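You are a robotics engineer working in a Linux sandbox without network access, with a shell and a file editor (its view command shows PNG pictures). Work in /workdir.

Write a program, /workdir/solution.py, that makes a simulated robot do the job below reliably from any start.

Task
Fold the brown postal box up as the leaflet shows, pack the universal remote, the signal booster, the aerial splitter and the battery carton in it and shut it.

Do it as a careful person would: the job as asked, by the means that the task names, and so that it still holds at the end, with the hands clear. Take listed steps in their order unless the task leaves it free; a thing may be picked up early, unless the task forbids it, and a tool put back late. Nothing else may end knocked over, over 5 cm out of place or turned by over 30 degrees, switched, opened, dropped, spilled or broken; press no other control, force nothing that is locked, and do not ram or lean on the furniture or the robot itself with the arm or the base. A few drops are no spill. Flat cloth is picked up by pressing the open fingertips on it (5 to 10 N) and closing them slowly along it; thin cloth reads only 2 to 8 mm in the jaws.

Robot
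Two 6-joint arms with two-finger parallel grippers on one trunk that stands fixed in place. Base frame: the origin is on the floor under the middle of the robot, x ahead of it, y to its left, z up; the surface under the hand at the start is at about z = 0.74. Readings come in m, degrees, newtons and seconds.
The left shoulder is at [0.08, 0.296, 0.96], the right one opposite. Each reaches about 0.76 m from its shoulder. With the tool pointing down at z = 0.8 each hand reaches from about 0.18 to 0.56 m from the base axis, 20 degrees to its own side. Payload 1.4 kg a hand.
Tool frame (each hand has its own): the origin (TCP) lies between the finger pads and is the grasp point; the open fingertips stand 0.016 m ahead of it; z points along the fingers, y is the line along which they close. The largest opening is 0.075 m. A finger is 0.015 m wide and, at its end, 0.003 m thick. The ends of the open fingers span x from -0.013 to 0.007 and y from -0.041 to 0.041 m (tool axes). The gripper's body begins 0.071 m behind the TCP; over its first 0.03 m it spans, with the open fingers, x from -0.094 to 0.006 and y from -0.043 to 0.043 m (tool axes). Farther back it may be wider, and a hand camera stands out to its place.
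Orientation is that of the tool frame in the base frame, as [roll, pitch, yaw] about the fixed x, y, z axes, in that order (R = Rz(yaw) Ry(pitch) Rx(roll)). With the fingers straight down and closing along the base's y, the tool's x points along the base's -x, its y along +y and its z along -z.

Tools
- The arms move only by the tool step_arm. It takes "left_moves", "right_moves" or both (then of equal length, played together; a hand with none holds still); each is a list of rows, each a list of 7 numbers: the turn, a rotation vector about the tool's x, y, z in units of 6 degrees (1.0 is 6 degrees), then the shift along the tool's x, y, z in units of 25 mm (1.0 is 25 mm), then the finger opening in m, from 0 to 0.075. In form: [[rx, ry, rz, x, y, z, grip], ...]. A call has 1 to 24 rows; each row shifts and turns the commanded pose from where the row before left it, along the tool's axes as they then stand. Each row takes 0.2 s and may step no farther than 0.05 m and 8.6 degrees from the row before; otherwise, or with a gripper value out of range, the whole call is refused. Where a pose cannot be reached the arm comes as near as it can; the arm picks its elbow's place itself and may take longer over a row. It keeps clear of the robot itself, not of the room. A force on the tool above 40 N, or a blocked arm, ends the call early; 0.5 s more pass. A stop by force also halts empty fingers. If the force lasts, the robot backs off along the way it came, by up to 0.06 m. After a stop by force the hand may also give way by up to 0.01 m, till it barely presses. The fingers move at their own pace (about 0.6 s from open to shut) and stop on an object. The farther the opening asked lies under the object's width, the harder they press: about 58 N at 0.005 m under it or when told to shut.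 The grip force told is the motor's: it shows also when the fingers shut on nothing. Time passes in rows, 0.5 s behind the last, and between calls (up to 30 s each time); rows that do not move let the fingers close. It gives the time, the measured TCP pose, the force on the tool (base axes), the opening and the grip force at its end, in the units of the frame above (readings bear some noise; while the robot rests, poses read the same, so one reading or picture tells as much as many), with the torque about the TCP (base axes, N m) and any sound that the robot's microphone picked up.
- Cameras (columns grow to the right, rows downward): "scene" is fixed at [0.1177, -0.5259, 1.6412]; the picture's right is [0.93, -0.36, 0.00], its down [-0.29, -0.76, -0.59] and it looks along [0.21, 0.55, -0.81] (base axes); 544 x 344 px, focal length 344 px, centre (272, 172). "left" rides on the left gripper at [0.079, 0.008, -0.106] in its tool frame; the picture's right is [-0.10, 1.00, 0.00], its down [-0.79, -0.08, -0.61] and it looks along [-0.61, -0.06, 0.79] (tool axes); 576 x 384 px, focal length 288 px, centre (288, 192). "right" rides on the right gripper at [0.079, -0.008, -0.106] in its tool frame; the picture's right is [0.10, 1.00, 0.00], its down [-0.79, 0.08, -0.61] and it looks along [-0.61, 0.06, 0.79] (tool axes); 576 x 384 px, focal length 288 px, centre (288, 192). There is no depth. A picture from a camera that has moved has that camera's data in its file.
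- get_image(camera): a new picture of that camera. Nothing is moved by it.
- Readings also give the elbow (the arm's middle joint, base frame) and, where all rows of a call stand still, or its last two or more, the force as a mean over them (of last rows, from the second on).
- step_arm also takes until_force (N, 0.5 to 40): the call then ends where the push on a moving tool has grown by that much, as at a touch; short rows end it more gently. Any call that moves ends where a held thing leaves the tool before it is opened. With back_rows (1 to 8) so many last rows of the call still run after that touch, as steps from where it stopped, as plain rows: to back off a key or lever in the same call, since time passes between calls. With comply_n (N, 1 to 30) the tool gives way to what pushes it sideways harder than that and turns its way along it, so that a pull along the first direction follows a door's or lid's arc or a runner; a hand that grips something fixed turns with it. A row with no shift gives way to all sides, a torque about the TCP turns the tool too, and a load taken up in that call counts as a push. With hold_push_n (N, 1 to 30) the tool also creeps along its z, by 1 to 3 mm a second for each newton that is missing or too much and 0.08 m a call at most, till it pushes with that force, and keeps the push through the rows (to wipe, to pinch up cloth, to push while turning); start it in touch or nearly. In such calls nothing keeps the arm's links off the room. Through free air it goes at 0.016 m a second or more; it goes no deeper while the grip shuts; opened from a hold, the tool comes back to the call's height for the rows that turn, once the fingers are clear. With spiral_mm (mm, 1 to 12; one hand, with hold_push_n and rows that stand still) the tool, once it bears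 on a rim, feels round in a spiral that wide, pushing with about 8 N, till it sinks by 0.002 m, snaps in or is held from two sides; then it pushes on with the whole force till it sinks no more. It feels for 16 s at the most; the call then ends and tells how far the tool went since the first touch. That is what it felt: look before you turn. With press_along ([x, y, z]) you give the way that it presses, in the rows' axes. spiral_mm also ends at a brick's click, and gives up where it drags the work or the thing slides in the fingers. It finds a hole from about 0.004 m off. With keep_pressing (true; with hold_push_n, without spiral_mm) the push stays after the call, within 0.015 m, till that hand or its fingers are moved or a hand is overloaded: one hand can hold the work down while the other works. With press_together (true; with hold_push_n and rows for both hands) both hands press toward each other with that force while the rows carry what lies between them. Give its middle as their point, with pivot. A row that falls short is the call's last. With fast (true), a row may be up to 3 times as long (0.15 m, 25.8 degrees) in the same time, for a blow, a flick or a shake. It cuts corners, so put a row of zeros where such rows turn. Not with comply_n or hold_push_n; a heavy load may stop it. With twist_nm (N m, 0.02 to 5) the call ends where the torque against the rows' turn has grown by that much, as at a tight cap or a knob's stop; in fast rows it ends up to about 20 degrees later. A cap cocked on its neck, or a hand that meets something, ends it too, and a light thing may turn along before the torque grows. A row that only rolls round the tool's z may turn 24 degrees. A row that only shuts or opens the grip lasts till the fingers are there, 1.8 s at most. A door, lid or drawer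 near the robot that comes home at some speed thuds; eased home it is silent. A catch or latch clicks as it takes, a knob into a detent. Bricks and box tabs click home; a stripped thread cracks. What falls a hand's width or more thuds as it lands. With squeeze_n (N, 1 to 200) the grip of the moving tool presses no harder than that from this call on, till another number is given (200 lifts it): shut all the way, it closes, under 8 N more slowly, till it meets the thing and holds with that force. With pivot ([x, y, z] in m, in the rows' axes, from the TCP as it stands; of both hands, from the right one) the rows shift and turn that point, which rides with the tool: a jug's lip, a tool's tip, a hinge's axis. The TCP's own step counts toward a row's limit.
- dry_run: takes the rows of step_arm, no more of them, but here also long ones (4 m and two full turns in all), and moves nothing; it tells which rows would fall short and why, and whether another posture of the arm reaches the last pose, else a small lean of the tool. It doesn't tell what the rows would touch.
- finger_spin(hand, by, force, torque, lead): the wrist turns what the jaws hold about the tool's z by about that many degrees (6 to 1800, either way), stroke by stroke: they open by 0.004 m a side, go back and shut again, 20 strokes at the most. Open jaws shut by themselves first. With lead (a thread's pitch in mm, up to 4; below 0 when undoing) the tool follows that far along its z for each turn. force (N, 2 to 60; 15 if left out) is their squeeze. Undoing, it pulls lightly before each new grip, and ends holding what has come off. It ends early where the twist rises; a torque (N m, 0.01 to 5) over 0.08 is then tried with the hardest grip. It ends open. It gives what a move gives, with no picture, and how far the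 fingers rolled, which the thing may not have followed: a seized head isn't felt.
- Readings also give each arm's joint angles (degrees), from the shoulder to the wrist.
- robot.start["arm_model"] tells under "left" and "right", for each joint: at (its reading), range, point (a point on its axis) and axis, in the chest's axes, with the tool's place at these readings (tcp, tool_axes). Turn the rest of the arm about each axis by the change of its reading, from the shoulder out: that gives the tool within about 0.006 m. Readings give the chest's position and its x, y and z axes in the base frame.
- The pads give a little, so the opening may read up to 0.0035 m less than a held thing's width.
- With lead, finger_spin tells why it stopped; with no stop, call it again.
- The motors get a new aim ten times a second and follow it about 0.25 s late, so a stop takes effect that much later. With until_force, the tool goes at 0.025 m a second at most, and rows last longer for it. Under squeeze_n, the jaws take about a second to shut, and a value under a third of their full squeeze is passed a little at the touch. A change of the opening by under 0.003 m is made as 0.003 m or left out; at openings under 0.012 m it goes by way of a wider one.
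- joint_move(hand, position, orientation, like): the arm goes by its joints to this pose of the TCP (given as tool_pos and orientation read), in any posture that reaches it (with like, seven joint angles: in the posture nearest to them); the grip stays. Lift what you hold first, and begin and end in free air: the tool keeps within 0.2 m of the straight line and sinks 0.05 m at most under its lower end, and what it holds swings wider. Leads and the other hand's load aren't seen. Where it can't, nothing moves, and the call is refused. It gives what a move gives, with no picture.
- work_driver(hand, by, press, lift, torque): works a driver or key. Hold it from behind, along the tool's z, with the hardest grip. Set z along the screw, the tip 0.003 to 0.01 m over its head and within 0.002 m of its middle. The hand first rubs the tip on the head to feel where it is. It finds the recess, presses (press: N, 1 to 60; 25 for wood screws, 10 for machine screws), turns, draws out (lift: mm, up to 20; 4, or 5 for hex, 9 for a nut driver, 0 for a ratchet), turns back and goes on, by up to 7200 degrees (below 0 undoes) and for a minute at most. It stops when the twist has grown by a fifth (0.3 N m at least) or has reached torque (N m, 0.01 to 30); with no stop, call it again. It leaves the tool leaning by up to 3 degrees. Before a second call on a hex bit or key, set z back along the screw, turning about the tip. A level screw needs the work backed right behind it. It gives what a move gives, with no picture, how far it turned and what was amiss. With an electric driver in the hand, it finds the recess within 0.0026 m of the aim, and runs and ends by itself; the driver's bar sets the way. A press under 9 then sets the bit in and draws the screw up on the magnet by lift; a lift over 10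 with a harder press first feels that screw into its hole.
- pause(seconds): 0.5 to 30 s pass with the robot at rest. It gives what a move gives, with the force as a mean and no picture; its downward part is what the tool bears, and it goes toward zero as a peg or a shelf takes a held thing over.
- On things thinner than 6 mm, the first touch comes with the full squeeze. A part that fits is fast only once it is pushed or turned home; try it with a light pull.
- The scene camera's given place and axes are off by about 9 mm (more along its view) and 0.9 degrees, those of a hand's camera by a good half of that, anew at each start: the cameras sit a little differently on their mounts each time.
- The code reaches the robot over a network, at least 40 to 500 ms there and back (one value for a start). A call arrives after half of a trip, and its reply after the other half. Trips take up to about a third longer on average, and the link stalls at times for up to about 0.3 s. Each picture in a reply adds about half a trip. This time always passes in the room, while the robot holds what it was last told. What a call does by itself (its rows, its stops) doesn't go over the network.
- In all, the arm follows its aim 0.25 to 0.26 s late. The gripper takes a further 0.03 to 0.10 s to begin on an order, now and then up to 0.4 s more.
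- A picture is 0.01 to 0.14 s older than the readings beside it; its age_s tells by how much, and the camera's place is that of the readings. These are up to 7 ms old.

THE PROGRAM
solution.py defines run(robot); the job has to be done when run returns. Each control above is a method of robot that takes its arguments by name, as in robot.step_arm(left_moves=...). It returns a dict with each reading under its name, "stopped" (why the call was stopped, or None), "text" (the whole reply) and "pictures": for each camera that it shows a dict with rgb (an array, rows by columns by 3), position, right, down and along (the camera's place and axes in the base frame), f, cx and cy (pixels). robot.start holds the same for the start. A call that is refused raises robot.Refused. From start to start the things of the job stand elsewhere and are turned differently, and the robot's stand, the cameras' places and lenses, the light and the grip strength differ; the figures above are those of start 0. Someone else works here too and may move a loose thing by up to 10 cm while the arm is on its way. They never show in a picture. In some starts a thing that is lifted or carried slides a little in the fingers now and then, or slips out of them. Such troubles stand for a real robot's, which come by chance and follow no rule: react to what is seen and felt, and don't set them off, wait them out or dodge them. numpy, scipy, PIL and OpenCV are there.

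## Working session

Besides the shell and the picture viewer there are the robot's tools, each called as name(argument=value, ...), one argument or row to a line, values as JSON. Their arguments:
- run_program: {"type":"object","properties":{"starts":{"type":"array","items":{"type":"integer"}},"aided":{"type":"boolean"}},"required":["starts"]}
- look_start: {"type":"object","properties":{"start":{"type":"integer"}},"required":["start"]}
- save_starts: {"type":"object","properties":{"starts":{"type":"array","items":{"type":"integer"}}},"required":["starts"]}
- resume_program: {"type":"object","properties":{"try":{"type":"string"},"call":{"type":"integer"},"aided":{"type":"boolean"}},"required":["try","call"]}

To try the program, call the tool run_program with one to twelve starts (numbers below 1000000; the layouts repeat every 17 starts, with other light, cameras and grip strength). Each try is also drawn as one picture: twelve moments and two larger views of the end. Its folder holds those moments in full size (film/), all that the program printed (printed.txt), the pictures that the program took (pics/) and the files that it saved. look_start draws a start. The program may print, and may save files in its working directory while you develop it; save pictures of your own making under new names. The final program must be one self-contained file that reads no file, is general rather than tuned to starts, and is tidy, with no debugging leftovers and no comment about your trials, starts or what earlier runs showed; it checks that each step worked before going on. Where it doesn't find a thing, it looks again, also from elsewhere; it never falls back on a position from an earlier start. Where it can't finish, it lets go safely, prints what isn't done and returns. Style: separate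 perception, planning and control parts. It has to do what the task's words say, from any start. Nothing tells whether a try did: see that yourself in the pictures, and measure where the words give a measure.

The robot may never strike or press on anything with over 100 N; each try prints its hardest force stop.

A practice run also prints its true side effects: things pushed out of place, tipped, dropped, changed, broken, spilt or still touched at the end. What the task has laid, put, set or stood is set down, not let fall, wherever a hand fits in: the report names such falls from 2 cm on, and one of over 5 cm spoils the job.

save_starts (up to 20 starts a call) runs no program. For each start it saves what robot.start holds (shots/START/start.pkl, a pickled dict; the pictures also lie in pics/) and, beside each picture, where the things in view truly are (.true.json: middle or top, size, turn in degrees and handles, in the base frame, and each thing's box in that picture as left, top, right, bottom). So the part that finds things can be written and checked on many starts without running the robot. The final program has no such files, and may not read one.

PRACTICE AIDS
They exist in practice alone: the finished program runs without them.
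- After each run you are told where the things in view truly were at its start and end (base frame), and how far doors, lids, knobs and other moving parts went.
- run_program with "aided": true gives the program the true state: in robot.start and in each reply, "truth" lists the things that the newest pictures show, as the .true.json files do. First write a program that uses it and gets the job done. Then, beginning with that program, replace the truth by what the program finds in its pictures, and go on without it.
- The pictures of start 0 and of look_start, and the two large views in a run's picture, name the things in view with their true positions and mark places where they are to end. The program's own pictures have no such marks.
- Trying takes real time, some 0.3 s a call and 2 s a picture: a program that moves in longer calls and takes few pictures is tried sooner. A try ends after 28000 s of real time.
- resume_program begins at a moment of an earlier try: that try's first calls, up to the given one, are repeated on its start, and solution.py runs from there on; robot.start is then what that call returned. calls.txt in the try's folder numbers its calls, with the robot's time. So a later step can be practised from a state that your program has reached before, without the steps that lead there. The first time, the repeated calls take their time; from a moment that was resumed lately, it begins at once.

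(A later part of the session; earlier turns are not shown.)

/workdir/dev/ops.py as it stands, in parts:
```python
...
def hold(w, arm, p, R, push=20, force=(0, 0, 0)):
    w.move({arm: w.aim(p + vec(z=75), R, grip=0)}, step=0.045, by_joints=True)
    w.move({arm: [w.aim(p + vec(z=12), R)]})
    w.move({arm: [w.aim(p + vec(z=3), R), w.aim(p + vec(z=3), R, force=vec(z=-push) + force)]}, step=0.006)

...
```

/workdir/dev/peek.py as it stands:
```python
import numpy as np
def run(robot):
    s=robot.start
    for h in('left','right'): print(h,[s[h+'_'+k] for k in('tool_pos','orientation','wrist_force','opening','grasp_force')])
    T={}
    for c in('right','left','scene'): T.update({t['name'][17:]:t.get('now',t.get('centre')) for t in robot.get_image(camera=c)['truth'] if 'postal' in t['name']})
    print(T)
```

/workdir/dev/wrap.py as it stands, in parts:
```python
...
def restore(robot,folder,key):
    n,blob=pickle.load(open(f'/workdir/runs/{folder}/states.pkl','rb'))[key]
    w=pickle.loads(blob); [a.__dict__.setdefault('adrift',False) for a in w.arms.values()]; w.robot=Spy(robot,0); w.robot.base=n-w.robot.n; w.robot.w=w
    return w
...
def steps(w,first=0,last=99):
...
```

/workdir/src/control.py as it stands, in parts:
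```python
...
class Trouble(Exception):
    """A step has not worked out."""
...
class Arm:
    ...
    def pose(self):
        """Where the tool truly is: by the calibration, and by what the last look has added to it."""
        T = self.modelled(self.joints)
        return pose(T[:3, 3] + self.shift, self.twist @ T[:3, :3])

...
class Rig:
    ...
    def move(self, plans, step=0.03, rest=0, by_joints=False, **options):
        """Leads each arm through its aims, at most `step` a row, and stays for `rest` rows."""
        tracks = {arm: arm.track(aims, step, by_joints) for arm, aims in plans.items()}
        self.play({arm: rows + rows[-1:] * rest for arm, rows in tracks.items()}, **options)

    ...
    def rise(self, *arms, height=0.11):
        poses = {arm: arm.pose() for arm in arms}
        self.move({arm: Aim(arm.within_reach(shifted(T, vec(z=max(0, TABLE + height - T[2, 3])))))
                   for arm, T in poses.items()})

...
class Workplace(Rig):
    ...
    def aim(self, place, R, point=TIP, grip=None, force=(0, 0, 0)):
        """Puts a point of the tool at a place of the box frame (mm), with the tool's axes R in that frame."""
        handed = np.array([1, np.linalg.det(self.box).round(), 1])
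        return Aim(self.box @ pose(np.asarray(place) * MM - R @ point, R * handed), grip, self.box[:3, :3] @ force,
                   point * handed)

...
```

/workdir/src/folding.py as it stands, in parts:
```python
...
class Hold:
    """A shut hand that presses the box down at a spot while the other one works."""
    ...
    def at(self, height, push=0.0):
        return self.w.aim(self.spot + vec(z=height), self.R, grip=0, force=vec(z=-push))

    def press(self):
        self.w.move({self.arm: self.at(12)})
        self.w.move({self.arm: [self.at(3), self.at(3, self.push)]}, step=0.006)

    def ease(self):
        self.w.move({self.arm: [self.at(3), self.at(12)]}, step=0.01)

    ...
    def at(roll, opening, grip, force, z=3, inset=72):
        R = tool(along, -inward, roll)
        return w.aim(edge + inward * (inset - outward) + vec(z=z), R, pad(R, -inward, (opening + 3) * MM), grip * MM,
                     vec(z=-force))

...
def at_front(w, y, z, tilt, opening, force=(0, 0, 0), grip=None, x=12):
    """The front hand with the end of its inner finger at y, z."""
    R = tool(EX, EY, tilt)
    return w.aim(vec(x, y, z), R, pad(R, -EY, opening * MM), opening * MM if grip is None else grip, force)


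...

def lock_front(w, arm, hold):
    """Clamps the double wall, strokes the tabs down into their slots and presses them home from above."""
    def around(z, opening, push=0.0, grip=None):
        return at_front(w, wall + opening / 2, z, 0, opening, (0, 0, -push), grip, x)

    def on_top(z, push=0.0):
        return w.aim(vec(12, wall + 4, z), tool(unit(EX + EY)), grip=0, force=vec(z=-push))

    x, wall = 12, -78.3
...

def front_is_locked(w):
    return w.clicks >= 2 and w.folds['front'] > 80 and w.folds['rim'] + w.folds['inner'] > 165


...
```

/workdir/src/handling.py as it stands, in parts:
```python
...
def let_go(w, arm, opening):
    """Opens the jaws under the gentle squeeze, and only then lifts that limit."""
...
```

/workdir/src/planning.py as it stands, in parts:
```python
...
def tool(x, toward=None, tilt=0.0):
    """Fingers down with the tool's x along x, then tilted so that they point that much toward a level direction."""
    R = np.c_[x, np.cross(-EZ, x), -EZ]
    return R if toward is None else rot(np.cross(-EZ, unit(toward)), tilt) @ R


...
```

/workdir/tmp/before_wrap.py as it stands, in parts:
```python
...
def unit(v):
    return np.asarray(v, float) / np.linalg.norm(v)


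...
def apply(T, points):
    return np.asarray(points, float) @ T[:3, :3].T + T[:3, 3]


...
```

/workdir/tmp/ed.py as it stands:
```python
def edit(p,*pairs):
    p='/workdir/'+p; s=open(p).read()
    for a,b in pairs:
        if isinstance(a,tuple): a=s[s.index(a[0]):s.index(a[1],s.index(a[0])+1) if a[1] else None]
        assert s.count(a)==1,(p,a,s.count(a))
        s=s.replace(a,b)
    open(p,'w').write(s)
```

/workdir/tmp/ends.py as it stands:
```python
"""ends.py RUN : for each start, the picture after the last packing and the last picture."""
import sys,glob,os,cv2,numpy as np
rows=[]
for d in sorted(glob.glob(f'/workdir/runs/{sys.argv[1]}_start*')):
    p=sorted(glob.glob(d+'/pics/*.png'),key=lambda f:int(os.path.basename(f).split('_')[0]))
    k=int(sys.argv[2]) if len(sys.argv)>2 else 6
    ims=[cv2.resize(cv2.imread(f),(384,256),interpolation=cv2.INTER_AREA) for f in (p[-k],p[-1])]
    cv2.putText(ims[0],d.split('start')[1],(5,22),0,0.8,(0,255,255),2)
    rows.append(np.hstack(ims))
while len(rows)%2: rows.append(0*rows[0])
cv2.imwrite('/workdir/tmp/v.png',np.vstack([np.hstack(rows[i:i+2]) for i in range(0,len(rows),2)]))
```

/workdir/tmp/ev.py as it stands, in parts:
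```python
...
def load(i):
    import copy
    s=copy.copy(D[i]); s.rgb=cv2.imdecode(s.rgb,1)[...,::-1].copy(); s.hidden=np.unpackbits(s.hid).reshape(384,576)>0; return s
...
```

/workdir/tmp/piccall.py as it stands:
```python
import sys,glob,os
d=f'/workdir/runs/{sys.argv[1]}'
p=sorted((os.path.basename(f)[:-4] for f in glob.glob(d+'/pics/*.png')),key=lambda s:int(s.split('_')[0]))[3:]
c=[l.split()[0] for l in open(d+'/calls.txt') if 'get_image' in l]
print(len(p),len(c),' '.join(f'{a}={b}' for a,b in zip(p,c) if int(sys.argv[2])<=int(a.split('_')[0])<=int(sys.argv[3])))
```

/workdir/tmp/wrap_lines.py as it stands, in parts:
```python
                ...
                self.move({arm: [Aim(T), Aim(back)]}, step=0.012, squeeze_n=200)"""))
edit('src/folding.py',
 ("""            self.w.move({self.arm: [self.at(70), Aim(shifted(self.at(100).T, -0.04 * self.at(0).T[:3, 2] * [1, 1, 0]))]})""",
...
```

```bash
cd /workdir && python - <<'E'
import sys; sys.path.insert(0,'tmp')
from ed import edit
edit('src/folding.py',
 (("def lock_front(w, arm, hold):","def front_is_locked(w):"),'''def around_wall(w, wall, z, opening, push=0.0, grip=None, x=12):
    """The front hand's fingers on both sides of the double wall, whose middle is at y = wall."""
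    return at_front(w, wall + opening / 2, z, 0, opening, (0, 0, -push), grip, x)


def feel_wall(w, arm, wall):
    """Clamps the double wall for a moment and returns where its middle is."""
    w.move({arm: around_wall(w, wall, 11, 9.8, grip=0)}, step=0.003, rest=5)
    if not 0.005 < arm.opening < 0.012:
        raise Trouble('the double wall is not between the fingers')
    wall = apply(inv(w.box), apply(arm.pose(), TIP))[1] / MM
    let_go(w, arm, 0.017)
    return wall


def force_tabs(w, arm, hold, wall):
    """For stiff creases: the jaws only guide the double wall while the other hand bears on its top."""
    around, top = partial(around_wall, w, wall, x=-45), Hold(w, hold.arm, vec(70, wall - 6, 51), tilt=73, push=19)
    between = w.aim(vec(50, 0, 75), tool(EX, -EY, 50))
    w.move({arm: around(16, 17)}, step=0.01, rest=2)
    hold.ease()
    w.move({hold.arm: [between, top.at(30)]}, rest=2)
    top.press()
    for opening, push in ((10.5, 23), (10.5, 27), (14, 27), (9, 27), (9, 31)):
        if w.clicks < 2:
            w.move({arm: around(14, opening), hold.arm: top.at(2, push)}, step=0.005, rest=6)
    top.ease()
    w.move({hold.arm: [top.at(30), between]})
    hold.press()
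    let_go(w, arm, 0.022)
    if w.clicks < 2:
        raise Trouble('the tabs of the front wall do not click home')


def lock_front(w, arm, hold):
    """Strokes the double wall's tabs down into their slots and presses them home from above."""
    def on_top(z, push=0.0):
        return w.aim(vec(12, wall + 4.5, z), tool(unit(EX + EY)), grip=0, force=vec(z=-push))

    wall = feel_wall(w, arm, -78.3)
    around = partial(around_wall, w, wall)
    w.move({arm: around(18, 17)}, rest=1)
    w.move({arm: around(18, 9.8, grip=0)}, rest=7, squeeze_n=14)
    w.move({arm: around(9, 9.8, 20, grip=0)}, step=0.003, rest=3)
    w.move({arm: around(11, 9.8, grip=0)}, rest=1)
    let_go(w, arm, 0.022 if w.clicks >= 2 else 0.017)
    if w.clicks < 2:
        force_tabs(w, arm, hold, wall)
        w.move({arm: around(11, 22)}, step=0.015, rest=2)
        wall = feel_wall(w, arm, wall)
    w.move({arm: [around_wall(w, wall, z, 22) for z in (12, 72)]}, step=0.015, rest=2)
    w.move({arm: on_top(68)}, rest=2)
    w.move({arm: [on_top(54), on_top(52, 12), on_top(52, 25)]}, step=0.004, rest=3)
    w.move({arm: [on_top(54), on_top(72)]}, rest=1)
    w.rise(arm)


'''))
import pickle
for r in ('082_start63','082_start65'): print(r,pickle.load(open(f'runs/{r}/states.pkl','rb'))[8][0])
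E
cat > solution.py <<'E'
import sys; sys.path.insert(0,'/workdir/dev')
from wrap import *
def run(robot):
    w=restore(robot,'082_start63',8); W[0]=w; job.ATTEMPTS=2
    steps(w,8,8)
E
```

```text
082_start63 210
082_start65 219
```

```bash
cd /workdir && ls && cat solution.py | head -50 && wc -l src/*.py
```

```text
backup
build.py
dev
pics
runs
shots
solution.py
src
start0
tmp
import sys; sys.path.insert(0,'/workdir/dev')
from wrap import *
def run(robot):
    w=restore(robot,'082_start63',8); W[0]=w; job.ATTEMPTS=2
    steps(w,8,8)
   229 src/control.py
   578 src/folding.py
    96 src/geometry.py
   171 src/handling.py
    94 src/job.py
   146 src/models.py
   467 src/perception.py
   269 src/planning.py
   146 src/surveying.py
  2196 total
```

```bash
cd /workdir && diff -ru backup/src_089 src --exclude=__pycache__ | head -700
```

```text
diff -ru '--exclude=__pycache__' backup/src_089/folding.py src/folding.py
--- backup/src_089/folding.py	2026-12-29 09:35:04.059807832 +0000
+++ src/folding.py	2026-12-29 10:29:01.633594508 +0000
@@ -90,12 +90,13 @@
     """Gives a flat panel a first bend: one finger pins the card down, the other pinches its edge and rolls it up."""
     def at(roll, opening, grip, force, z=3, inset=72):
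         R = tool(along, -inward, roll)
-        return w.aim(edge + inward * inset + vec(z=z), R, pad(R, -inward, (opening + 3) * MM), grip * MM, vec(z=-force))
+        return w.aim(edge + inward * (inset - outward) + vec(z=z), R, pad(R, -inward, (opening + 3) * MM), grip * MM,
+                     vec(z=-force))
 
     rows = [(-3.4, 73, 72), (-2.8, 71, 69), (-2.2, 70, 66), (-1.6, 70, 63), (-1, 70, 60), (0, 70, 57),
             (2, 70, 0), (5, 69, 0)]
     rows += [(roll, 69 - roll ** 2 / 150, 0) for roll in np.linspace(5, top, int(top / 4.5))[1:]]
-    for dip in (0.8, 2.0, 3.0, 4.0):      # a finger that has ridden over the edge is set lower
+    for dip, outward in ((0.8, 0), (2, 1.5), (3, 3), (3, 4.5)):      # the outer finger may have landed on the card
         w.travel({arm: at(-3, 75, 75, 0, 75, 74)})
         for z in (16, 10):
             w.move({arm: at(-3, 75, 75, 0, z, 74)}, rest=2)
@@ -103,7 +104,8 @@
         w.move({arm: [at(-3, 75, 75, 0, inset=74), at(-4 - dip, 75, 75, 20, inset=74)]}, step=0.004)
         push = 29 + np.clip(21 - arm.force[2], -9, 5)
         w.move({arm: at(-4 - dip, 75, 75, push, inset=74)}, step=0.004)
-        way = [at(roll - dip * (1 - roll / top), opening, grip, push) for roll, opening, grip in rows]
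+        way = [at(roll - dip * (1 - roll / top), opening - outward, max(grip - outward, 0), push)
+               for roll, opening, grip in rows]
         w.move({arm: way}, squeeze_n=15)
         slipped = arm.opening < 0.05
         w.move({arm: [at(top, 70, 75, push / 2, 3, 70), at(top, 75, 75, 0, 3, 70), at(top - 5, 75, 75, 0, 12, 68),
@@ -353,42 +355,57 @@
     w.move({arm: [at(-55, 10, 0, 28), at(-61, 10, 0, 22)]}, step=0.003, rest=2)
 
 
-def lock_front(w, arm, hold):
-    """Clamps the double wall, strokes the tabs down into their slots and presses them home from above."""
-    def around(z, opening, push=0.0, grip=None):
-        return at_front(w, wall + opening / 2, z, 0, opening, (0, 0, -push), grip, x)
+def around_wall(w, wall, z, opening, push=0.0, grip=None, x=12):
+    """The front hand's fingers on both sides of the double wall, whose middle is at y = wall."""
+    return at_front(w, wall + opening / 2, z, 0, opening, (0, 0, -push), grip, x)
 
-    def on_top(z, push=0.0):
-        return w.aim(vec(12, wall + 4, z), tool(unit(EX + EY)), grip=0, force=vec(z=-push))
 
-    x, wall = 12, -78.3
-    w.move({arm: around(11, 9.8, grip=0)}, step=0.003, rest=5)
+def feel_wall(w, arm, wall):
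+    """Clamps the double wall for a moment and returns where its middle is."""
+    w.move({arm: around_wall(w, wall, 11, 9.8, grip=0)}, step=0.003, rest=5)
     if not 0.005 < arm.opening < 0.012:
         raise Trouble('the double wall is not between the fingers')
     wall = apply(inv(w.box), apply(arm.pose(), TIP))[1] / MM
     let_go(w, arm, 0.017)
+    return wall
+
+
+def force_tabs(w, arm, hold, wall):
+    """For stiff creases: the jaws only guide the double wall while the other hand bears on its top."""
+    around, top = partial(around_wall, w, wall, x=-45), Hold(w, hold.arm, vec(70, wall - 6, 51), tilt=73, push=19)
+    between = w.aim(vec(50, 0, 75), tool(EX, -EY, 50))
+    w.move({arm: around(16, 17)}, step=0.01, rest=2)
+    hold.ease()
+    w.move({hold.arm: [between, top.at(30)]}, rest=2)
+    top.press()
+    for opening, push in ((10.5, 23), (10.5, 27), (14, 27), (9, 27), (9, 31)):
+        if w.clicks < 2:
+            w.move({arm: around(14, opening), hold.arm: top.at(2, push)}, step=0.005, rest=6)
+    top.ease()
+    w.move({hold.arm: [top.at(30), between]})
+    hold.press()
+    let_go(w, arm, 0.022)
+    if w.clicks < 2:
+        raise Trouble('the tabs of the front wall do not click home')
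+
+
+def lock_front(w, arm, hold):
+    """Strokes the double wall's tabs down into their slots and presses them home from above."""
+    def on_top(z, push=0.0):
+        return w.aim(vec(12, wall + 4.5, z), tool(unit(EX + EY)), grip=0, force=vec(z=-push))
+
+    wall = feel_wall(w, arm, -78.3)
+    around = partial(around_wall, w, wall)
     w.move({arm: around(18, 17)}, rest=1)
     w.move({arm: around(18, 9.8, grip=0)}, rest=7, squeeze_n=14)
     w.move({arm: around(9, 9.8, 20, grip=0)}, step=0.003, rest=3)
     w.move({arm: around(11, 9.8, grip=0)}, rest=1)
     let_go(w, arm, 0.022 if w.clicks >= 2 else 0.017)
-    if w.clicks < 2:        # stiff creases: the jaws only guide the wall while the other hand bears on its top
-        x, top = -45, Hold(w, hold.arm, vec(70, wall - 6, 51), tilt=73, push=19)
-        between = w.aim(vec(50, 0, 75), tool(EX, -EY, 50))
-        w.move({arm: around(16, 17)}, step=0.01, rest=2)
-        hold.ease()
-        w.move({hold.arm: [between, top.at(30)]}, rest=2)
-        top.press()
-        for opening, push in ((10.5, 23), (10.5, 27), (14, 27), (9, 27), (9, 31)):
-            if w.clicks < 2:
-                w.move({arm: around(14, opening), hold.arm: top.at(2, push)}, step=0.005, rest=6)
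-        top.ease()
-        w.move({hold.arm: [top.at(30), between]})
-        hold.press()
-        let_go(w, arm, 0.022)
     if w.clicks < 2:
-        raise Trouble('the tabs of the front wall do not click home')
-    w.move({arm: around(72, 22)}, step=0.015, rest=2)
+        force_tabs(w, arm, hold, wall)
+        w.move({arm: around(11, 22)}, step=0.015, rest=2)
+        wall = feel_wall(w, arm, wall)
+    w.move({arm: [around_wall(w, wall, z, 22) for z in (12, 72)]}, step=0.015, rest=2)
     w.move({arm: on_top(68)}, rest=2)
     w.move({arm: [on_top(54), on_top(52, 12), on_top(52, 25)]}, step=0.004, rest=3)
     w.move({arm: [on_top(54), on_top(72)]}, rest=1)
```

resume_program(
  try="082_start63",
  call=210,
  aided=true,
)

```text
start 63: the program ran to its end; ended at 470 s after 73 calls; force stops 0; side effects: none; picture: runs/097_start63/film.png
truly, at the start (base frame, m): brown postal box middle [0.376, -0.057, 0.741], turned 168.0 degrees; universal remote middle [0.489, 0.348, 0.749], turned -30.0 degrees; brown postal box inside top [0.376, -0.059, 0.743], turned 168.0 degrees; signal booster middle [0.447, -0.497, 0.751], turned 140.0 degrees; aerial splitter middle [0.31, -0.442, 0.748], turned 18.0 degrees; battery carton middle [0.216, 0.128, 0.748], turned 5.0 degrees; brown postal box lid middle [0.334, -0.26, 0.741], turned to 0.0 degrees (shut 90.0, open 0.0); brown postal box back wall middle [0.354, -0.161, 0.741], turned to -0.0 degrees (shut 90.0, open 0.0); brown postal box right lid wing middle [0.22, -0.239, 0.741], turned to 0.0 degrees (shut 90.0, open 0.0); brown postal box lid flap middle [0.314, -0.354, 0.741], turned to 0.0 degrees (shut 90.0, open 0.0); brown postal box right back ear middle [0.231, -0.135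, 0.741], turned to 0.0 degrees (shut 90.0, open 0.0); brown postal box left lid wing middle [0.447, -0.287, 0.741], turned to 0.0 degrees (shut 90.0, open 0.0); brown postal box left back ear middle [0.478, -0.186, 0.741], turned to 0.0 degrees (shut 90.0, open 0.0); brown postal box right side middle [0.253, -0.031, 0.741], turned to 0.0 degrees (shut 90.0, open 0.0); brown postal box left side middle [0.5, -0.083, 0.741], turned to 0.0 degrees (shut 90.0, open 0.0); brown postal box front wall middle [0.398, 0.047, 0.741], turned to -0.0 degrees (shut 90.0, open 0.0)
truly, at the end (base frame, m): brown postal box middle [0.421, 0.04, 0.742], turned -180.0 degrees; universal remote middle [0.489, 0.348, 0.749], turned -30.0 degrees; brown postal box inside top [0.421, 0.038, 0.743], turned -180.0 degrees; signal booster middle [0.447, -0.497, 0.751], turned 140.0 degrees; aerial splitter middle [0.31, -0.442, 0.748], turned 18.0 degrees; battery carton middle [0.306, 0.307, 0.748], turned 3.0 degrees; brown postal box lid flap middle [0.423, -0.264, 0.742], turned to 0.0 degrees (shut 90.0, open 0.0); brown postal box right lid wing middle [0.306, -0.171, 0.742], turned to 0.1 degrees (shut 90.0, open 0.0); brown postal box lid middle [0.422, -0.167, 0.742], turned to -0.0 degrees (shut 90.0, open 0.0); brown postal box wall top middle [0.421, 0.119, 0.791], turned to 87.5 degrees (shut 90.0, open 0.0); brown postal box front wall middle [0.421, 0.122, 0.766], turned to 89.4 degrees (shut 90.0, open 0.0); brown postal box inner wall middle [0.421, 0.115, 0.767], turned to 91.6 degrees (shut 90.0, open 0.0); brown postal box right back ear middle [0.347, -0.04, 0.766], turned to 87.0 degrees (shut 90.0, open 0.0); brown postal box left lid wing middle [0.538, -0.17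, 0.742], turned to 0.1 degrees (shut 90.0, open 0.0); brown postal box back wall middle [0.422, -0.066, 0.742], turned to 0.0 degrees (shut 90.0, open 0.0); brown postal box right side middle [0.319, 0.04, 0.766], turned to 89.1 degrees (shut 90.0, open 0.0)
truly, parts that move: brown postal box lid turns from 90 (shut) to 0 (open) degrees: 0 at the start, -0.1 to 0 on the way, -0 at the end; brown postal box back wall turns from 90 (shut) to 0 (open) degrees: -0 at the start, -0 to 0.1 on the way, 0 at the end; brown postal box right lid wing turns from 90 (shut) to 0 (open) degrees: 0 at the start, 0 to 0.1 on the way, 0.1 at the end; brown postal box lid flap turns from 90 (shut) to 0 (open) degrees: 0 at the start, 0 to 0.1 on the way, 0 at the end; brown postal box right back ear turns from 90 (shut) to 0 (open) degrees: 0 at the start, -70.1 to 162 on the way, 87 at the end; brown postal box left lid wing turns from 90 (shut) to 0 (open) degrees: 0 at the start, 0 to 0.1 on the way, 0.1 at the end; brown postal box left back ear turns from 90 (shut) to 0 (open) degrees: 0 at the start, -41.5 to 164.4 on the way, 85.3 at the end; brown postal box right side turns from 90 (shut) to 0 (open) degrees: 0 at the start, 0 to 158.4 on the way, 89.1 at the end
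OK 8 [] fear+=90 front=89 fear-=90 rim=88 side+=89 bear+=87 inner=92 bear-=85 side-=89
```

```bash
cd /workdir && cat > solution.py <<'E'
import sys; sys.path.insert(0,'/workdir/dev')
from wrap import *
def run(robot):
    w=restore(robot,'082_start65',8); W[0]=w; job.ATTEMPTS=2
    steps(w,8,8)
E
cat dev/wrap.py; sed -n 60,200p src/folding.py
```

```text
"""Development wrapper: logs truth against what the program measures, saves states for resuming."""
import sys; sys.path.insert(0,'/workdir/src')
import pickle, traceback, time
from job import *
import control, job
np.set_printoptions(precision=1,suppress=True,linewidth=200)
NAMES={'inner wall':'inner','wall top':'rim','lid flap':'flap','front wall':'front','lid':'lid','back wall':'back'}
LOG=open('log.txt','w'); SHOTS=[]; STATES={}; TRACE={}; TRACE_KEYS=[]
def log(*a): print(*a,file=LOG,flush=True)
class Spy:
    def __init__(s,robot,base): s.r=robot; s.base=base; s.start=robot.start; s.Refused=robot.Refused; s.truth={}; s.w=None; s.t=0; s.fresh={}; s.fmax=0
    @property
    def n(s): return s.r._n-1+s.base
    def __getattr__(s,k):
        f=getattr(s.r,k)
        def call(**kw):
            w=s.w
            if w is not None and s.t:
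                pass
            r=f(**kw); s.t=r.get('time',s.t)
            if r.get('truth'): s.fresh={t['name']:t for t in r['truth']}; s.truth.update(s.fresh)
            if k=='joint_move': log(f'  [{s.n}] ANCHOR',kw['hand'],(np.array(r[kw['hand']+'_tool_pos'])-kw['position'])*1000)
            if k=='step_arm':
                who=[x.name for x in traceback.extract_stack()[:-1] if 'src/' in x.filename and x.name not in('play','move','travel','<lambda>','run_there')][-2:]
                txt=''
                for h in SIDE:
                    if h+'_moves' in kw: txt+=' %s p%s F%s o%.1f'%(h[0],(np.array(r[h+'_tool_pos'])-[0,0,.74])*1000,np.array(r[h+'_wrist_force']).round(),r[h+'_opening']*1000)+(' G%.0f'%r[h+'_grasp_force'] if r[h+'_opening']>.001 and r[h+'_grasp_force']>2 else '')
                if 'click' in r['text']: txt+=' CLICK*%d'%r['text'].count('click')
                if TRACE and any(k_ in '/'.join(who) for k_ in TRACE):
                    cam=TRACE[[k_ for k_ in TRACE if k_ in '/'.join(who)][0]]
                    q=s.r.get_image(camera=cam); s.fresh={t['name']:t for t in q['truth']}; s.truth.update(s.fresh)
                    txt+=' >> '+fs(true_folds(w),TRACE_KEYS or None)
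                    sh=Shot(cam,q['pictures'][cam]); sh.n=s.n; SHOTS.append(sh)
                log(f'  [{s.n}] t{s.t:.0f}','/'.join(who),len(kw.get('left_moves') or kw['right_moves']),txt,r['stopped'] or '',r.get('sound') or '', re.search(r'.*out of reach.*',r['text']).group(0)[:300] if 'out of reach' in r['text'] else '')
            return r
        return call
def true_folds(w,fresh=True):
    T=w.robot.fresh if fresh else w.robot.truth; out={}; far='left' if np.linalg.det(w.box)>0 else 'right'
    for k,t in T.items():
        if 'now' not in t: continue
        k=k.replace('brown postal box ',''); a,_,b=k.partition(' ')
        out[(b.replace('lid ','')+('-' if a==far else '+')) if a in('left','right') else NAMES.get(k,k)]=t['now']
    return out
def true_box(w):
    t=w.robot.truth.get('brown postal box')
    return t and box_frame(*t['centre'][:2],t['yaw']+90)
def fs(d,keys=None): return ' '.join('%s=%.0f'%(k.replace('front ','f').replace('back ','b'),v) for k,v in d.items() if abs(v)>1 and (keys is None or k in keys))
_look=Workplace.look
def look(w,arm,*a,**k):
    before=(w.box,dict(w.folds),dict(w.doubts))
    try: return _look(w,arm,*a,**k)
    finally:
        f=w.fit; tb=true_box(w); txt=''
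        if tb is not None and hasattr(w,'gauge'):
            e=inv(w.gauge@tb)@w.box; txt='boxerr %s %.1f'%(e[:2,3]/MM,heading(e[:,0]))
        tf=true_folds(w); bad={k:w.folds[k] for k in tf if abs(tf[k]-w.folds[k])>5}
        log(f'  [{w.robot.n}] LOOK {arm.name[0]} sup {f.support} ag {f.against} shift',arm.shift/MM,'dbox',(inv(before[0])@w.box)[:2,3]/MM,txt,'| true',fs(tf),'| off',{k:round(v) for k,v in bad.items()})
        SHOTS[-1].ctx=before; SHOTS[-1].args=(a,k); SHOTS[-1].tf=tf
Workplace.look=look
_shoot=Rig.shoot
def shoot(w,arm):
    s=_shoot(w,arm); s.cam0=s.camera; s.n=w.robot.n; s.truth=w.robot.fresh; SHOTS.append(s); return s
Rig.shoot=shoot
import handling
_sight=handling.sight
def sight(w,arm,name,*a):
    s=_sight(w,arm,name,*a); t=w.robot.truth.get(name)
    txt='none' if s is None else 'q%.1f ov%.2f sh%.2f moved %s'%(s.quality,s.overlap,s.share,(s.place[:2,3]-w.places[name][:2,3])/MM)
    if s is not None and t: txt+=' err %s'%((s.place[:3,3]-apply(w.gauge,t['centre']))[:2]/MM)
    log(f'  [{w.robot.n}] SIGHT {arm.name[0]} {name}',txt); return s
handling.sight=sight
def save(w,key):
    r=w.robot; w.robot=None; f=getattr(w,'fit',None); w.fit=None
    STATES[key]=(r.n,pickle.dumps(w)); w.robot=r; w.fit=f
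    pickle.dump(STATES,open('states.pkl','wb'))
def restore(robot,folder,key):
    n,blob=pickle.load(open(f'/workdir/runs/{folder}/states.pkl','rb'))[key]
    w=pickle.loads(blob); [a.__dict__.setdefault('adrift',False) for a in w.arms.values()]; w.robot=Spy(robot,0); w.robot.base=n-w.robot.n; w.robot.w=w
    return w
def fresh(robot):
    w=Workplace(Spy(robot,0)); w.robot.w=w; return w
def report(w,tag):
    tb=true_box(w); txt=''
    if tb is not None and w.box is not None:
        if not hasattr(w,'gauge'): w.gauge=w.box@inv(tb)
        txt='box(%.0f,%.0f,%.0f) '%(*w.box[:2,3]/MM,heading(w.box[:,1]))+fs(true_folds(w,False))
        for n in w.packed:
            t=w.robot.truth[n]; txt+=' %s%s/%.0f'%(n[-4:],apply(inv(tb),t['centre'])/MM,wrap(t['yaw']-heading(tb[:,0]),90))
    log(f'== [{w.robot.n}] t{w.robot.t:.0f} {tag}:',txt)
    return txt
def dump():
    for s in SHOTS:
        s.__dict__.pop('card_and_background',None)
        if s.rgb.ndim==3: s.rgb=cv2.imencode('.jpg',s.rgb[...,::-1],[cv2.IMWRITE_JPEG_QUALITY,97,cv2.IMWRITE_JPEG_SAMPLING_FACTOR,cv2.IMWRITE_JPEG_SAMPLING_FACTOR_444])[1].ravel()
    pickle.dump(SHOTS,open('shots.pkl','wb'))
def _print(*a):
    e=sys.exc_info()[1]
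    where=[(x.name,x.lineno) for x in traceback.extract_tb(e.__traceback__)[2:-1]] if e else ''
    log('TROUBLE',*a,where); "test drop" in str(a[0]) or NOTES.append("[%d] %s"%(W[0].robot.n,str(a[0])[:90]))
job.print=_print; NOTES=[]; W=[None]
def steps(w,first=0,last=99):
    k=first; W[0]=w; txt=''
    try:
        for k,step in list(enumerate(STEPS))[first:last+1]:
            save(w,k); ok=carry_out(w,*step); txt=report(w,f'{k} {step[0]}')
            if not ok: print('FAILED',k,NOTES); return
        save(w,k+1); print('OK',k,NOTES,fs(true_folds(w,False)))
    except Exception as e:
        print('CRASH',k,repr(e),NOTES,[(x.name,x.lineno) for x in traceback.extract_tb(e.__traceback__)[1:]]); traceback.print_exc(file=LOG)
    finally: dump()
def adopt(robot,folder,key,call):
    """State of step `key`, but the robot is at a later call (hands in free air)."""
    w=restore(robot,folder,key); w.robot.base=call-(w.robot.n-w.robot.base); W[0]=w
    for a in w.arms.values():
        a.update(robot.start); a.commanded=a.read; a.grip=a.opening if a.opening>.001 else 0; w.anchor(a)
    return w
    w.move(aims(start, 9))
    w.move(through(aims(start), aims(start, force=push)), step=0.006)
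    way = [aims(blend(start, goal, t), 0, push, blend(start, goal, t + 0.01)) for t in shares]
    w.move(through(*way), step=0.015, rest=2)
    w.move(through(aims(goal, force=push), aims(goal), aims(goal, 9)), step=0.01)
    w.move(aims(goal, 140), rest=2)
    w.box = goal
    try:
        w.look(w.lid_hand, slide=(0.01, 2.5))
    except Trouble:
        find_box_again(w)


def bring_box(w, goal):
    """Slides the box to a place. The fingertips slip on it, so they are led a little beyond."""
    middle, lost = vec(20, 80) * MM, vec()
    for slid in range(6):
        distance, angle = gap(w.box, goal)
        if max(distance / 0.016, angle / 5) < (1.8 if w.packed else 0.75 if slid else 1):
            return
        centre, way = apply(goal, middle), unit(apply(goal, middle) - apply(w.box, middle) + 1e-9)
        turn = rot(EZ, np.clip(0.45 * wrap(heading(goal[:, 1]) - heading(w.box[:, 1])), -10, 10))
        target = pose(centre - turn @ centre + way * np.clip(0.55 * lost @ way, 0, 0.012), turn) @ goal
        slide_box(w, target)
        lost = apply(target, middle) - apply(w.box, middle)
    if gap(w.box, goal)[0] > 0.03 or gap(w.box, goal)[1] > 8:
        raise Trouble('the box does not slide to its place')


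def lift_edge(w, arm, name, edge, inward, along, top=24):
    """Gives a flat panel a first bend: one finger pins the card down, the other pinches its edge and rolls it up."""
    def at(roll, opening, grip, force, z=3, inset=72):
        R = tool(along, -inward, roll)
        return w.aim(edge + inward * (inset - outward) + vec(z=z), R, pad(R, -inward, (opening + 3) * MM), grip * MM,
                     vec(z=-force))

    rows = [(-3.4, 73, 72), (-2.8, 71, 69), (-2.2, 70, 66), (-1.6, 70, 63), (-1, 70, 60), (0, 70, 57),
            (2, 70, 0), (5, 69, 0)]
    rows += [(roll, 69 - roll ** 2 / 150, 0) for roll in np.linspace(5, top, int(top / 4.5))[1:]]
    for dip, outward in ((0.8, 0), (2, 1.5), (3, 3), (3, 4.5)):      # the outer finger may have landed on the card
        w.travel({arm: at(-3, 75, 75, 0, 75, 74)})
        for z in (16, 10):
            w.move({arm: at(-3, 75, 75, 0, z, 74)}, rest=2)
            w.look(arm)
        w.move({arm: [at(-3, 75, 75, 0, inset=74), at(-4 - dip, 75, 75, 20, inset=74)]}, step=0.004)
        push = 29 + np.clip(21 - arm.force[2], -9, 5)
        w.move({arm: at(-4 - dip, 75, 75, push, inset=74)}, step=0.004)
        way = [at(roll - dip * (1 - roll / top), opening - outward, max(grip - outward, 0), push)
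               for roll, opening, grip in rows]
        w.move({arm: way}, squeeze_n=15)
        slipped = arm.opening < 0.05
        w.move({arm: [at(top, 70, 75, push / 2, 3, 70), at(top, 75, 75, 0, 3, 70), at(top - 5, 75, 75, 0, 12, 68),
                      at(20, 75, 75, 0, 22, 70), at(28, 75, 75, 0, 20, 100)]}, rest=2, squeeze_n=200)
        w.expect({name: 0}, 5)
        w.look(arm, [{name: angle} for angle in (0, 12, 26)], slide=(0.008, 2.0) if slipped else (0.002, 0.7))
        if w.folds[name] > (9 if slipped else 6):
            return
    raise Trouble(f'the edge of the {name} does not come up')


class Panel:
    """A side, a wing or the flap: a panel that is raised by a finger's pad and bent well past its angle."""

    def __init__(self, w, name, arm, hinge, inward, depth, along):
        self.w, self.name, self.arm = w, name, arm
        self.hinge, self.inward, self.depth, self.along = hinge, inward, depth, along
        self.R = tool(along, inward, 8) if name == 'flap' else tool(along, 8 * inward - 15 * along, 17)
        self.point = pad(self.R, inward)

    def start(self):
        """The first bend, unless the panel has it already."""
        edge = self.hinge - self.inward * self.depth - self.along * (0 if self.name == 'flap' else 7)
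        if self.w.folds[self.name] <= 6:
            lift_edge(self.w, self.arm, self.name, edge, self.inward, self.along)
        else:
            self.w.travel({self.arm: self.beside(self.w.folds[self.name], -60, 9)})

    def beside(self, angle, overlap, back=0.0, push=0.0):
        """The pad on the panel's edge, its end reaching `overlap` below it."""
        c, s = cos_sin(angle)
        out, up = self.depth * c + 1.5 * s + back, 1.5 + max(self.depth * s - overlap, 0.5)
        place = self.hinge - self.inward * out + vec(z=up)
        return self.w.aim(place, self.R, self.point, OPEN, self.inward * push)

    def on(self, angle, push=0.0, back=0.0):
        """The finger on the panel's outer face."""
        spot = (self.hinge - self.inward * (self.depth - 11))[:2]
        place, normal = against(self.name, {**self.w.folds, self.name: angle}, spot, self.R, self.point)
        return self.w.aim(place - back * normal, self.R, self.point, OPEN, normal * push)

    def ready(self):
        if self.w.folds[self.name] < 45:
            self.w.move({self.arm: self.beside(self.w.folds[self.name], -15, 9)})

    def bend(self, angle, push, rest):
        """Raises the panel, bends it to that angle for `rest` rows and lets it spring back."""
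        w, arm, start = self.w, self.arm, self.w.folds[self.name]
        if start < 70:
            w.move({arm: [self.beside(start, -15, 9), self.beside(start, 0, 9)]}, rest=2)
            w.look(arm)
            start = w.folds[self.name]
            overlap = min(14, self.depth * cos_sin(start)[1] - 1)
            w.move({arm: self.beside(start, overlap + 2, 7)}, rest=2)
            way = [self.beside(start, overlap + 2, 2), self.beside(start, overlap, 0, 4)]
            way += [self.beside(a, np.interp(a, [start, start + 40], [overlap, 14]), 0, 4)
                    for a in np.arange(start + 7, 80, 9)]
        else:
            w.move({arm: self.beside(start - 10, -20, 10)})
            way = [self.beside(start - 10, 14, 10)]
        pushes = (4, 6, push) if start < 70 else (0, 2, push)      # a crease that has been bent before is softer
        way += [self.on(a, np.interp(a, [90, 135, max(angle, 136)], pushes)) for a in np.linspace(90, angle, 8)]
        w.move({arm: way}, step=0.012, rest=rest)
        w.move({arm: [self.on(angle - 10, 0, 3), self.beside(max(angle - 50, 78), -12, 2)]}, step=0.01)
        w.move({arm: self.beside(90, -45)})

    def measure(self, expected):
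        """The panel's angle, from where its top edge stands out against the table."""
        w, above = self.w, self.hinge + self.inward * 45 + self.along * 10 + vec(z=100)
        w.travel({self.arm: w.aim(above, tool(self.along), grip=OPEN)}, rest=2)
        w.expect({self.name: expected}, 8)
        w.look(self.arm, [{self.name: angle} for angle in (expected, 60, 30, 8)], slide=(0.002, 0.7))
        return w.folds[self.name]


def raise_side(w, s):
    side = Panel(w, named('side', s), w.front_hand, vec(s * 101.5, -25), vec(-s), 49.3, -EY)
    w.travel({w.lid_hand: w.aim(vec(20, 150, 110), tool(EX, -EY, 32), grip=0)})
    side.start()
    side.ready()
    with Hold(w, w.lid_hand, vec(10, 55)):
        for angle, push, rest in ((156, 20, 14), (160, 25, 20), (163, 28, 24)):
            side.bend(angle, push, rest)
            w.expect({named('front ear', s): -33, named('back ear', s): -33}, 8)
            if side.measure(87) > 82:
                return
    raise Trouble(f'the {side.name} does not stay up')


def ear_name(s, end):
    return named('front ear' if end < 0 else 'back ear', s)
```

resume_program(
  try="082_start65",
  call=219,
  aided=true,
)

```text
start 65: the program ran to its end; ended at 455 s after 55 calls; force stops 0; side effects: none; picture: runs/098_start65/film.png
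truly, at the start (base frame, m): brown postal box middle [0.422, -0.027, 0.741], turned 158.0 degrees; universal remote middle [0.444, 0.287, 0.749], turned -119.0 degrees; brown postal box inside top [0.421, -0.028, 0.743], turned 158.0 degrees; signal booster middle [0.436, -0.39, 0.751], turned 3.0 degrees; aerial splitter middle [0.388, -0.526, 0.748], turned 155.0 degrees; battery carton middle [0.574, 0.4, 0.748], turned -130.0 degrees; brown postal box right front ear middle [0.346, 0.12, 0.741], turned to -0.0 degrees (shut 90.0, open 0.0); brown postal box right side middle [0.305, 0.021, 0.741], turned to 0.0 degrees (shut 90.0, open 0.0); brown postal box right lid wing middle [0.235, -0.178, 0.741], turned to 0.0 degrees (shut 90.0, open 0.0); brown postal box front wall middle [0.462, 0.072, 0.741], turned to -0.0 degrees (shut 90.0, open 0.0); brown postal box wall top middle [0.473, 0.097, 0.741], turned to -0.0 degrees (shut 90.0, open 0.0); brown postal box lid middle [0.343, -0.219, 0.741], turned to -0.0 degrees (shut 90.0, open 0.0); brown postal box right back ear middle [0.265, -0.077, 0.741], turned to 0.0 degrees (shut 90.0, open 0.0); brown postal box inner wall middle [0.483, 0.123, 0.741], turned to -0.0 degrees (shut 90.0, open 0.0); brown postal box back wall middle [0.382, -0.125, 0.741], turned to -0.0 degrees (shut 90.0, open 0.0); brown postal box lid flap middle [0.307, -0.308, 0.741], turned to 0.0 degrees (shut 90.0, open 0.0)
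truly, at the end (base frame, m): brown postal box middle [0.398, 0.025, 0.741], turned -180.0 degrees; universal remote middle [0.444, 0.287, 0.749], turned -119.0 degrees; brown postal box inside top [0.398, 0.023, 0.743], turned -180.0 degrees; signal booster middle [0.437, -0.396, 0.751], turned 90.0 degrees; aerial splitter middle [0.388, -0.526, 0.748], turned 155.0 degrees; battery carton middle [0.574, 0.4, 0.748], turned -130.0 degrees; brown postal box lid flap middle [0.399, -0.279, 0.742], turned to 0.0 degrees (shut 90.0, open 0.0); brown postal box right lid wing middle [0.283, -0.186, 0.742], turned to 0.1 degrees (shut 90.0, open 0.0); brown postal box lid middle [0.399, -0.183, 0.741], turned to -0.0 degrees (shut 90.0, open 0.0); brown postal box wall top middle [0.398, 0.103, 0.791], turned to 90.2 degrees (shut 90.0, open 0.0); brown postal box front wall middle [0.398, 0.107, 0.766], turned to 89.4 degrees (shut 90.0, open 0.0); brown postal box inner wall middle [0.398, 0.099, 0.766], turned to 89.0 degrees (shut 90.0, open 0.0); brown postal box left lid wing middle [0.515, -0.186, 0.742], turned to 0.1 degrees (shut 90.0, open 0.0); brown postal box right back ear middle [0.325, -0.055, 0.766], turned to 88.0 degrees (shut 90.0, open 0.0); brown postal box back wall middle [0.399, -0.082, 0.741], turned to 0.0 degrees (shut 90.0, open 0.0); brown postal box right side middle [0.297, 0.025, 0.766], turned to 90.1 degrees (shut 90.0, open 0.0)
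truly, parts that move: brown postal box right front ear turns from 90 (shut) to 0 (open) degrees: -0 at the start, -70.5 to 154.4 on the way, 89.6 at the end; brown postal box right side turns from 90 (shut) to 0 (open) degrees: 0 at the start, 0 to 158.5 on the way, 90.1 at the end; brown postal box right lid wing turns from 90 (shut) to 0 (open) degrees: 0 at the start, 0 to 0.1 on the way, 0.1 at the end; brown postal box front wall turns from 90 (shut) to 0 (open) degrees: -0 at the start, -0.1 to 90.7 on the way, 89.4 at the end; brown postal box wall top turns from 90 (shut) to 0 (open) degrees: -0 at the start, -0 to 97.9 on the way, 90.2 at the end; brown postal box lid turns from 90 (shut) to 0 (open) degrees: -0 at the start, -0.1 to -0 on the way, -0 at the end; brown postal box right back ear turns from 90 (shut) to 0 (open) degrees: 0 at the start, -70.4 to 164 on the way, 88 at the end; brown postal box inner wall turns from 90 (shut) to 0 (open) degrees: -0 at the start, -0 to 109.6 on the way, 89 at the end
OK 8 [] fear+=90 front=89 fear-=90 side+=90 rim=90 bear+=88 inner=89 bear-=85 side-=89
```

```bash
cd /workdir && python - <<'E'
import pickle,glob,sys
sys.path.insert(0,'dev')
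for f in sorted(glob.glob('runs/08[2-8]*/states.pkl')):
    s=pickle.load(open(f,'rb')); print(f,{k:v[0] for k,v in s.items()})
E
cat dev/full.py; cat tmp/lifts.py | head -40
```

```text
runs/082_start63/states.pkl {0: 0, 1: 46, 2: 104, 3: 137, 4: 152, 5: 167, 6: 181, 7: 196, 8: 210, 9: 280, 10: 313, 11: 346, 12: 369, 13: 388, 14: 405, 15: 424, 16: 441, 17: 476}
runs/082_start64/states.pkl {0: 0, 1: 42, 2: 107, 3: 149, 4: 164, 5: 179, 6: 193, 7: 208, 8: 222, 9: 276, 10: 300, 11: 324, 12: 347, 13: 366, 14: 383, 15: 402, 16: 419, 17: 454}
runs/082_start65/states.pkl {0: 0, 1: 44, 2: 86, 3: 146, 4: 161, 5: 176, 6: 190, 7: 205, 8: 219, 9: 284, 10: 308, 11: 332, 12: 355, 13: 374, 14: 391, 15: 410, 16: 427, 17: 462}
runs/082_start66/states.pkl {0: 0, 1: 46, 2: 138, 3: 171, 4: 186, 5: 201, 6: 215, 7: 230, 8: 244, 9: 301, 10: 325, 11: 349, 12: 372, 13: 391, 14: 408, 15: 427, 16: 444, 17: 479}
runs/082_start67/states.pkl {0: 0, 1: 44, 2: 109, 3: 151, 4: 166, 5: 181, 6: 195, 7: 210, 8: 224, 9: 289, 10: 313, 11: 364, 12: 396, 13: 415, 14: 432, 15: 468, 16: 485, 17: 520}
runs/082_start68/states.pkl {0: 0, 1: 46, 2: 95, 3: 128, 4: 143, 5: 158, 6: 172, 7: 187, 8: 201, 9: 255, 10: 338, 11: 362, 12: 394, 13: 413, 14: 447, 15: 466, 16: 483, 17: 518}
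runs/082_start69/states.pkl {0: 0, 1: 46, 2: 95, 3: 128, 4: 143, 5: 158, 6: 172, 7: 187, 8: 201, 9: 259, 10: 283, 11: 307, 12: 330, 13: 372, 14: 389, 15: 433, 16: 450, 17: 489}
runs/082_start70/states.pkl {0: 0, 1: 42, 2: 84, 3: 117, 4: 132, 5: 147, 6: 161, 7: 176, 8: 190, 9: 247, 10: 271}
runs/082_start71/states.pkl {0: 0, 1: 46, 2: 79, 3: 112, 4: 127, 5: 142, 6: 156, 7: 171, 8: 185, 9: 248, 10: 272, 11: 296, 12: 319, 13: 338, 14: 355, 15: 374, 16: 391, 17: 426}
runs/082_start72/states.pkl {0: 0, 1: 46, 2: 95, 3: 128, 4: 143, 5: 158, 6: 172, 7: 187, 8: 201, 9: 269, 10: 293, 11: 317, 12: 340, 13: 359, 14: 376, 15: 395, 16: 412, 17: 450}
runs/085_start73/states.pkl {0: 0, 1: 46, 2: 106, 3: 141, 4: 156, 5: 171, 6: 185, 7: 200, 8: 214, 9: 269, 10: 295, 11: 321, 12: 346, 13: 365, 14: 410, 15: 435, 16: 452, 17: 487}
runs/085_start74/states.pkl {0: 0, 1: 46, 2: 122, 3: 157, 4: 172, 5: 187, 6: 201, 7: 216, 8: 230, 9: 289, 10: 325, 11: 351, 12: 376, 13: 395, 14: 412, 15: 431, 16: 448, 17: 483}
runs/085_start75/states.pkl {0: 0, 1: 42, 2: 102, 3: 147, 4: 162, 5: 177, 6: 191, 7: 206, 8: 220, 9: 278, 10: 323, 11: 359, 12: 394, 13: 458, 14: 475, 15: 494, 16: 511, 17: 546}
runs/085_start76/states.pkl {0: 0, 1: 42, 2: 102, 3: 137, 4: 152, 5: 167, 6: 181, 7: 196, 8: 210, 9: 295, 10: 321, 11: 347, 12: 372, 13: 391, 14: 408, 15: 427, 16: 444}
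runs/085_start77/states.pkl {0: 0, 1: 46, 2: 90, 3: 125, 4: 140, 5: 155, 6: 170, 7: 185, 8: 199, 9: 257, 10: 283, 11: 319, 12: 344, 13: 370, 14: 387, 15: 406, 16: 423, 17: 458}
runs/085_start78/states.pkl {0: 0, 1: 42, 2: 141, 3: 176, 4: 191, 5: 206, 6: 220, 7: 235, 8: 249, 9: 308, 10: 334, 11: 360, 12: 385, 13: 404, 14: 421, 15: 440, 16: 457, 17: 493}
runs/085_start79/states.pkl {0: 0, 1: 46, 2: 81, 3: 116, 4: 131, 5: 146, 6: 160, 7: 175, 8: 189, 9: 244, 10: 270, 11: 296, 12: 321, 13: 340, 14: 374, 15: 416, 16: 433, 17: 468}
runs/085_start80/states.pkl {0: 0, 1: 46, 2: 106, 3: 141, 4: 156, 5: 171, 6: 185, 7: 200, 8: 214, 9: 272, 10: 307, 11: 333, 12: 358, 13: 377, 14: 394, 15: 413, 16: 430, 17: 465}
runs/085_start81/states.pkl {0: 0, 1: 42, 2: 124, 3: 159, 4: 174, 5: 189, 6: 203, 7: 218, 8: 232, 9: 290, 10: 325, 11: 351, 12: 376, 13: 395, 14: 412, 15: 431, 16: 448, 17: 483}
runs/085_start82/states.pkl {0: 0, 1: 90, 2: 125, 3: 178, 4: 193, 5: 208, 6: 222, 7: 237, 8: 251, 9: 306, 10: 332, 11: 358, 12: 383, 13: 402, 14: 419, 15: 438, 16: 455, 17: 490}
runs/086_start76/states.pkl {16: 444, 17: 559}
runs/087_start76/states.pkl {16: 444}
runs/088_start76/states.pkl {15: 427, 16: 444, 17: 479}
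import sys; sys.path.insert(0,'/workdir/dev')
from wrap import *
def run(robot):
    steps(fresh(robot))
import re,glob,sys,numpy as np
rows=[]
for run in sys.argv[1:]:
  for f in sorted(glob.glob(f'/workdir/runs/{run}_start*/log.txt')):
    L=open(f,errors='ignore').read().split('\n'); step=1
    for i,l in enumerate(L):
        m=re.match(r'== .*? t\d+ (\d+)',l)
        if m: step=int(m[1])+1
        if 'LOOK' in l and i+5<len(L) and all('lift_edge' in L[i+j] for j in (1,2,3,4)) and 'LOOK' in L[i+5]:
            k={1:'side-',2:'side+',8:'inner',9:'wing+',10:'wing-',11:'flap'}.get(step,'x')
            P=[re.search(r'p\[(.*?)\] F\[(.*?)\] o(\S+)( G\d+)?',L[i+j]) for j in (1,2,3)]
            a=re.search(r'true.*?'+re.escape(k)+r'=(\d+).*\| off',L[i+5]); ang=int(a[1]) if a else 0
            if k=='inner':
                a=re.search(r'true.*?rim=(\d+).*\| off',L[i+5]); ang+=int(a[1]) if a else 0
            be=re.search(r'sup (\d+).*boxerr (\[.*?\])',l)
            rows.append((k,ang,f"{f.split('/')[-2][9:]}@{i}:a{ang} F{P[0][2].split()[2]}/{P[1][2].split()[2]}/{P[2][2].split()[2]} o{float(P[2][3]):.0f}{P[2][4] or ''}"))
for k in sorted({r[0] for r in rows}):
    R=sorted((r for r in rows if r[0]==k),key=lambda r:r[1]); print(k,len(R),' | '.join(r[2] for r in R))
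```

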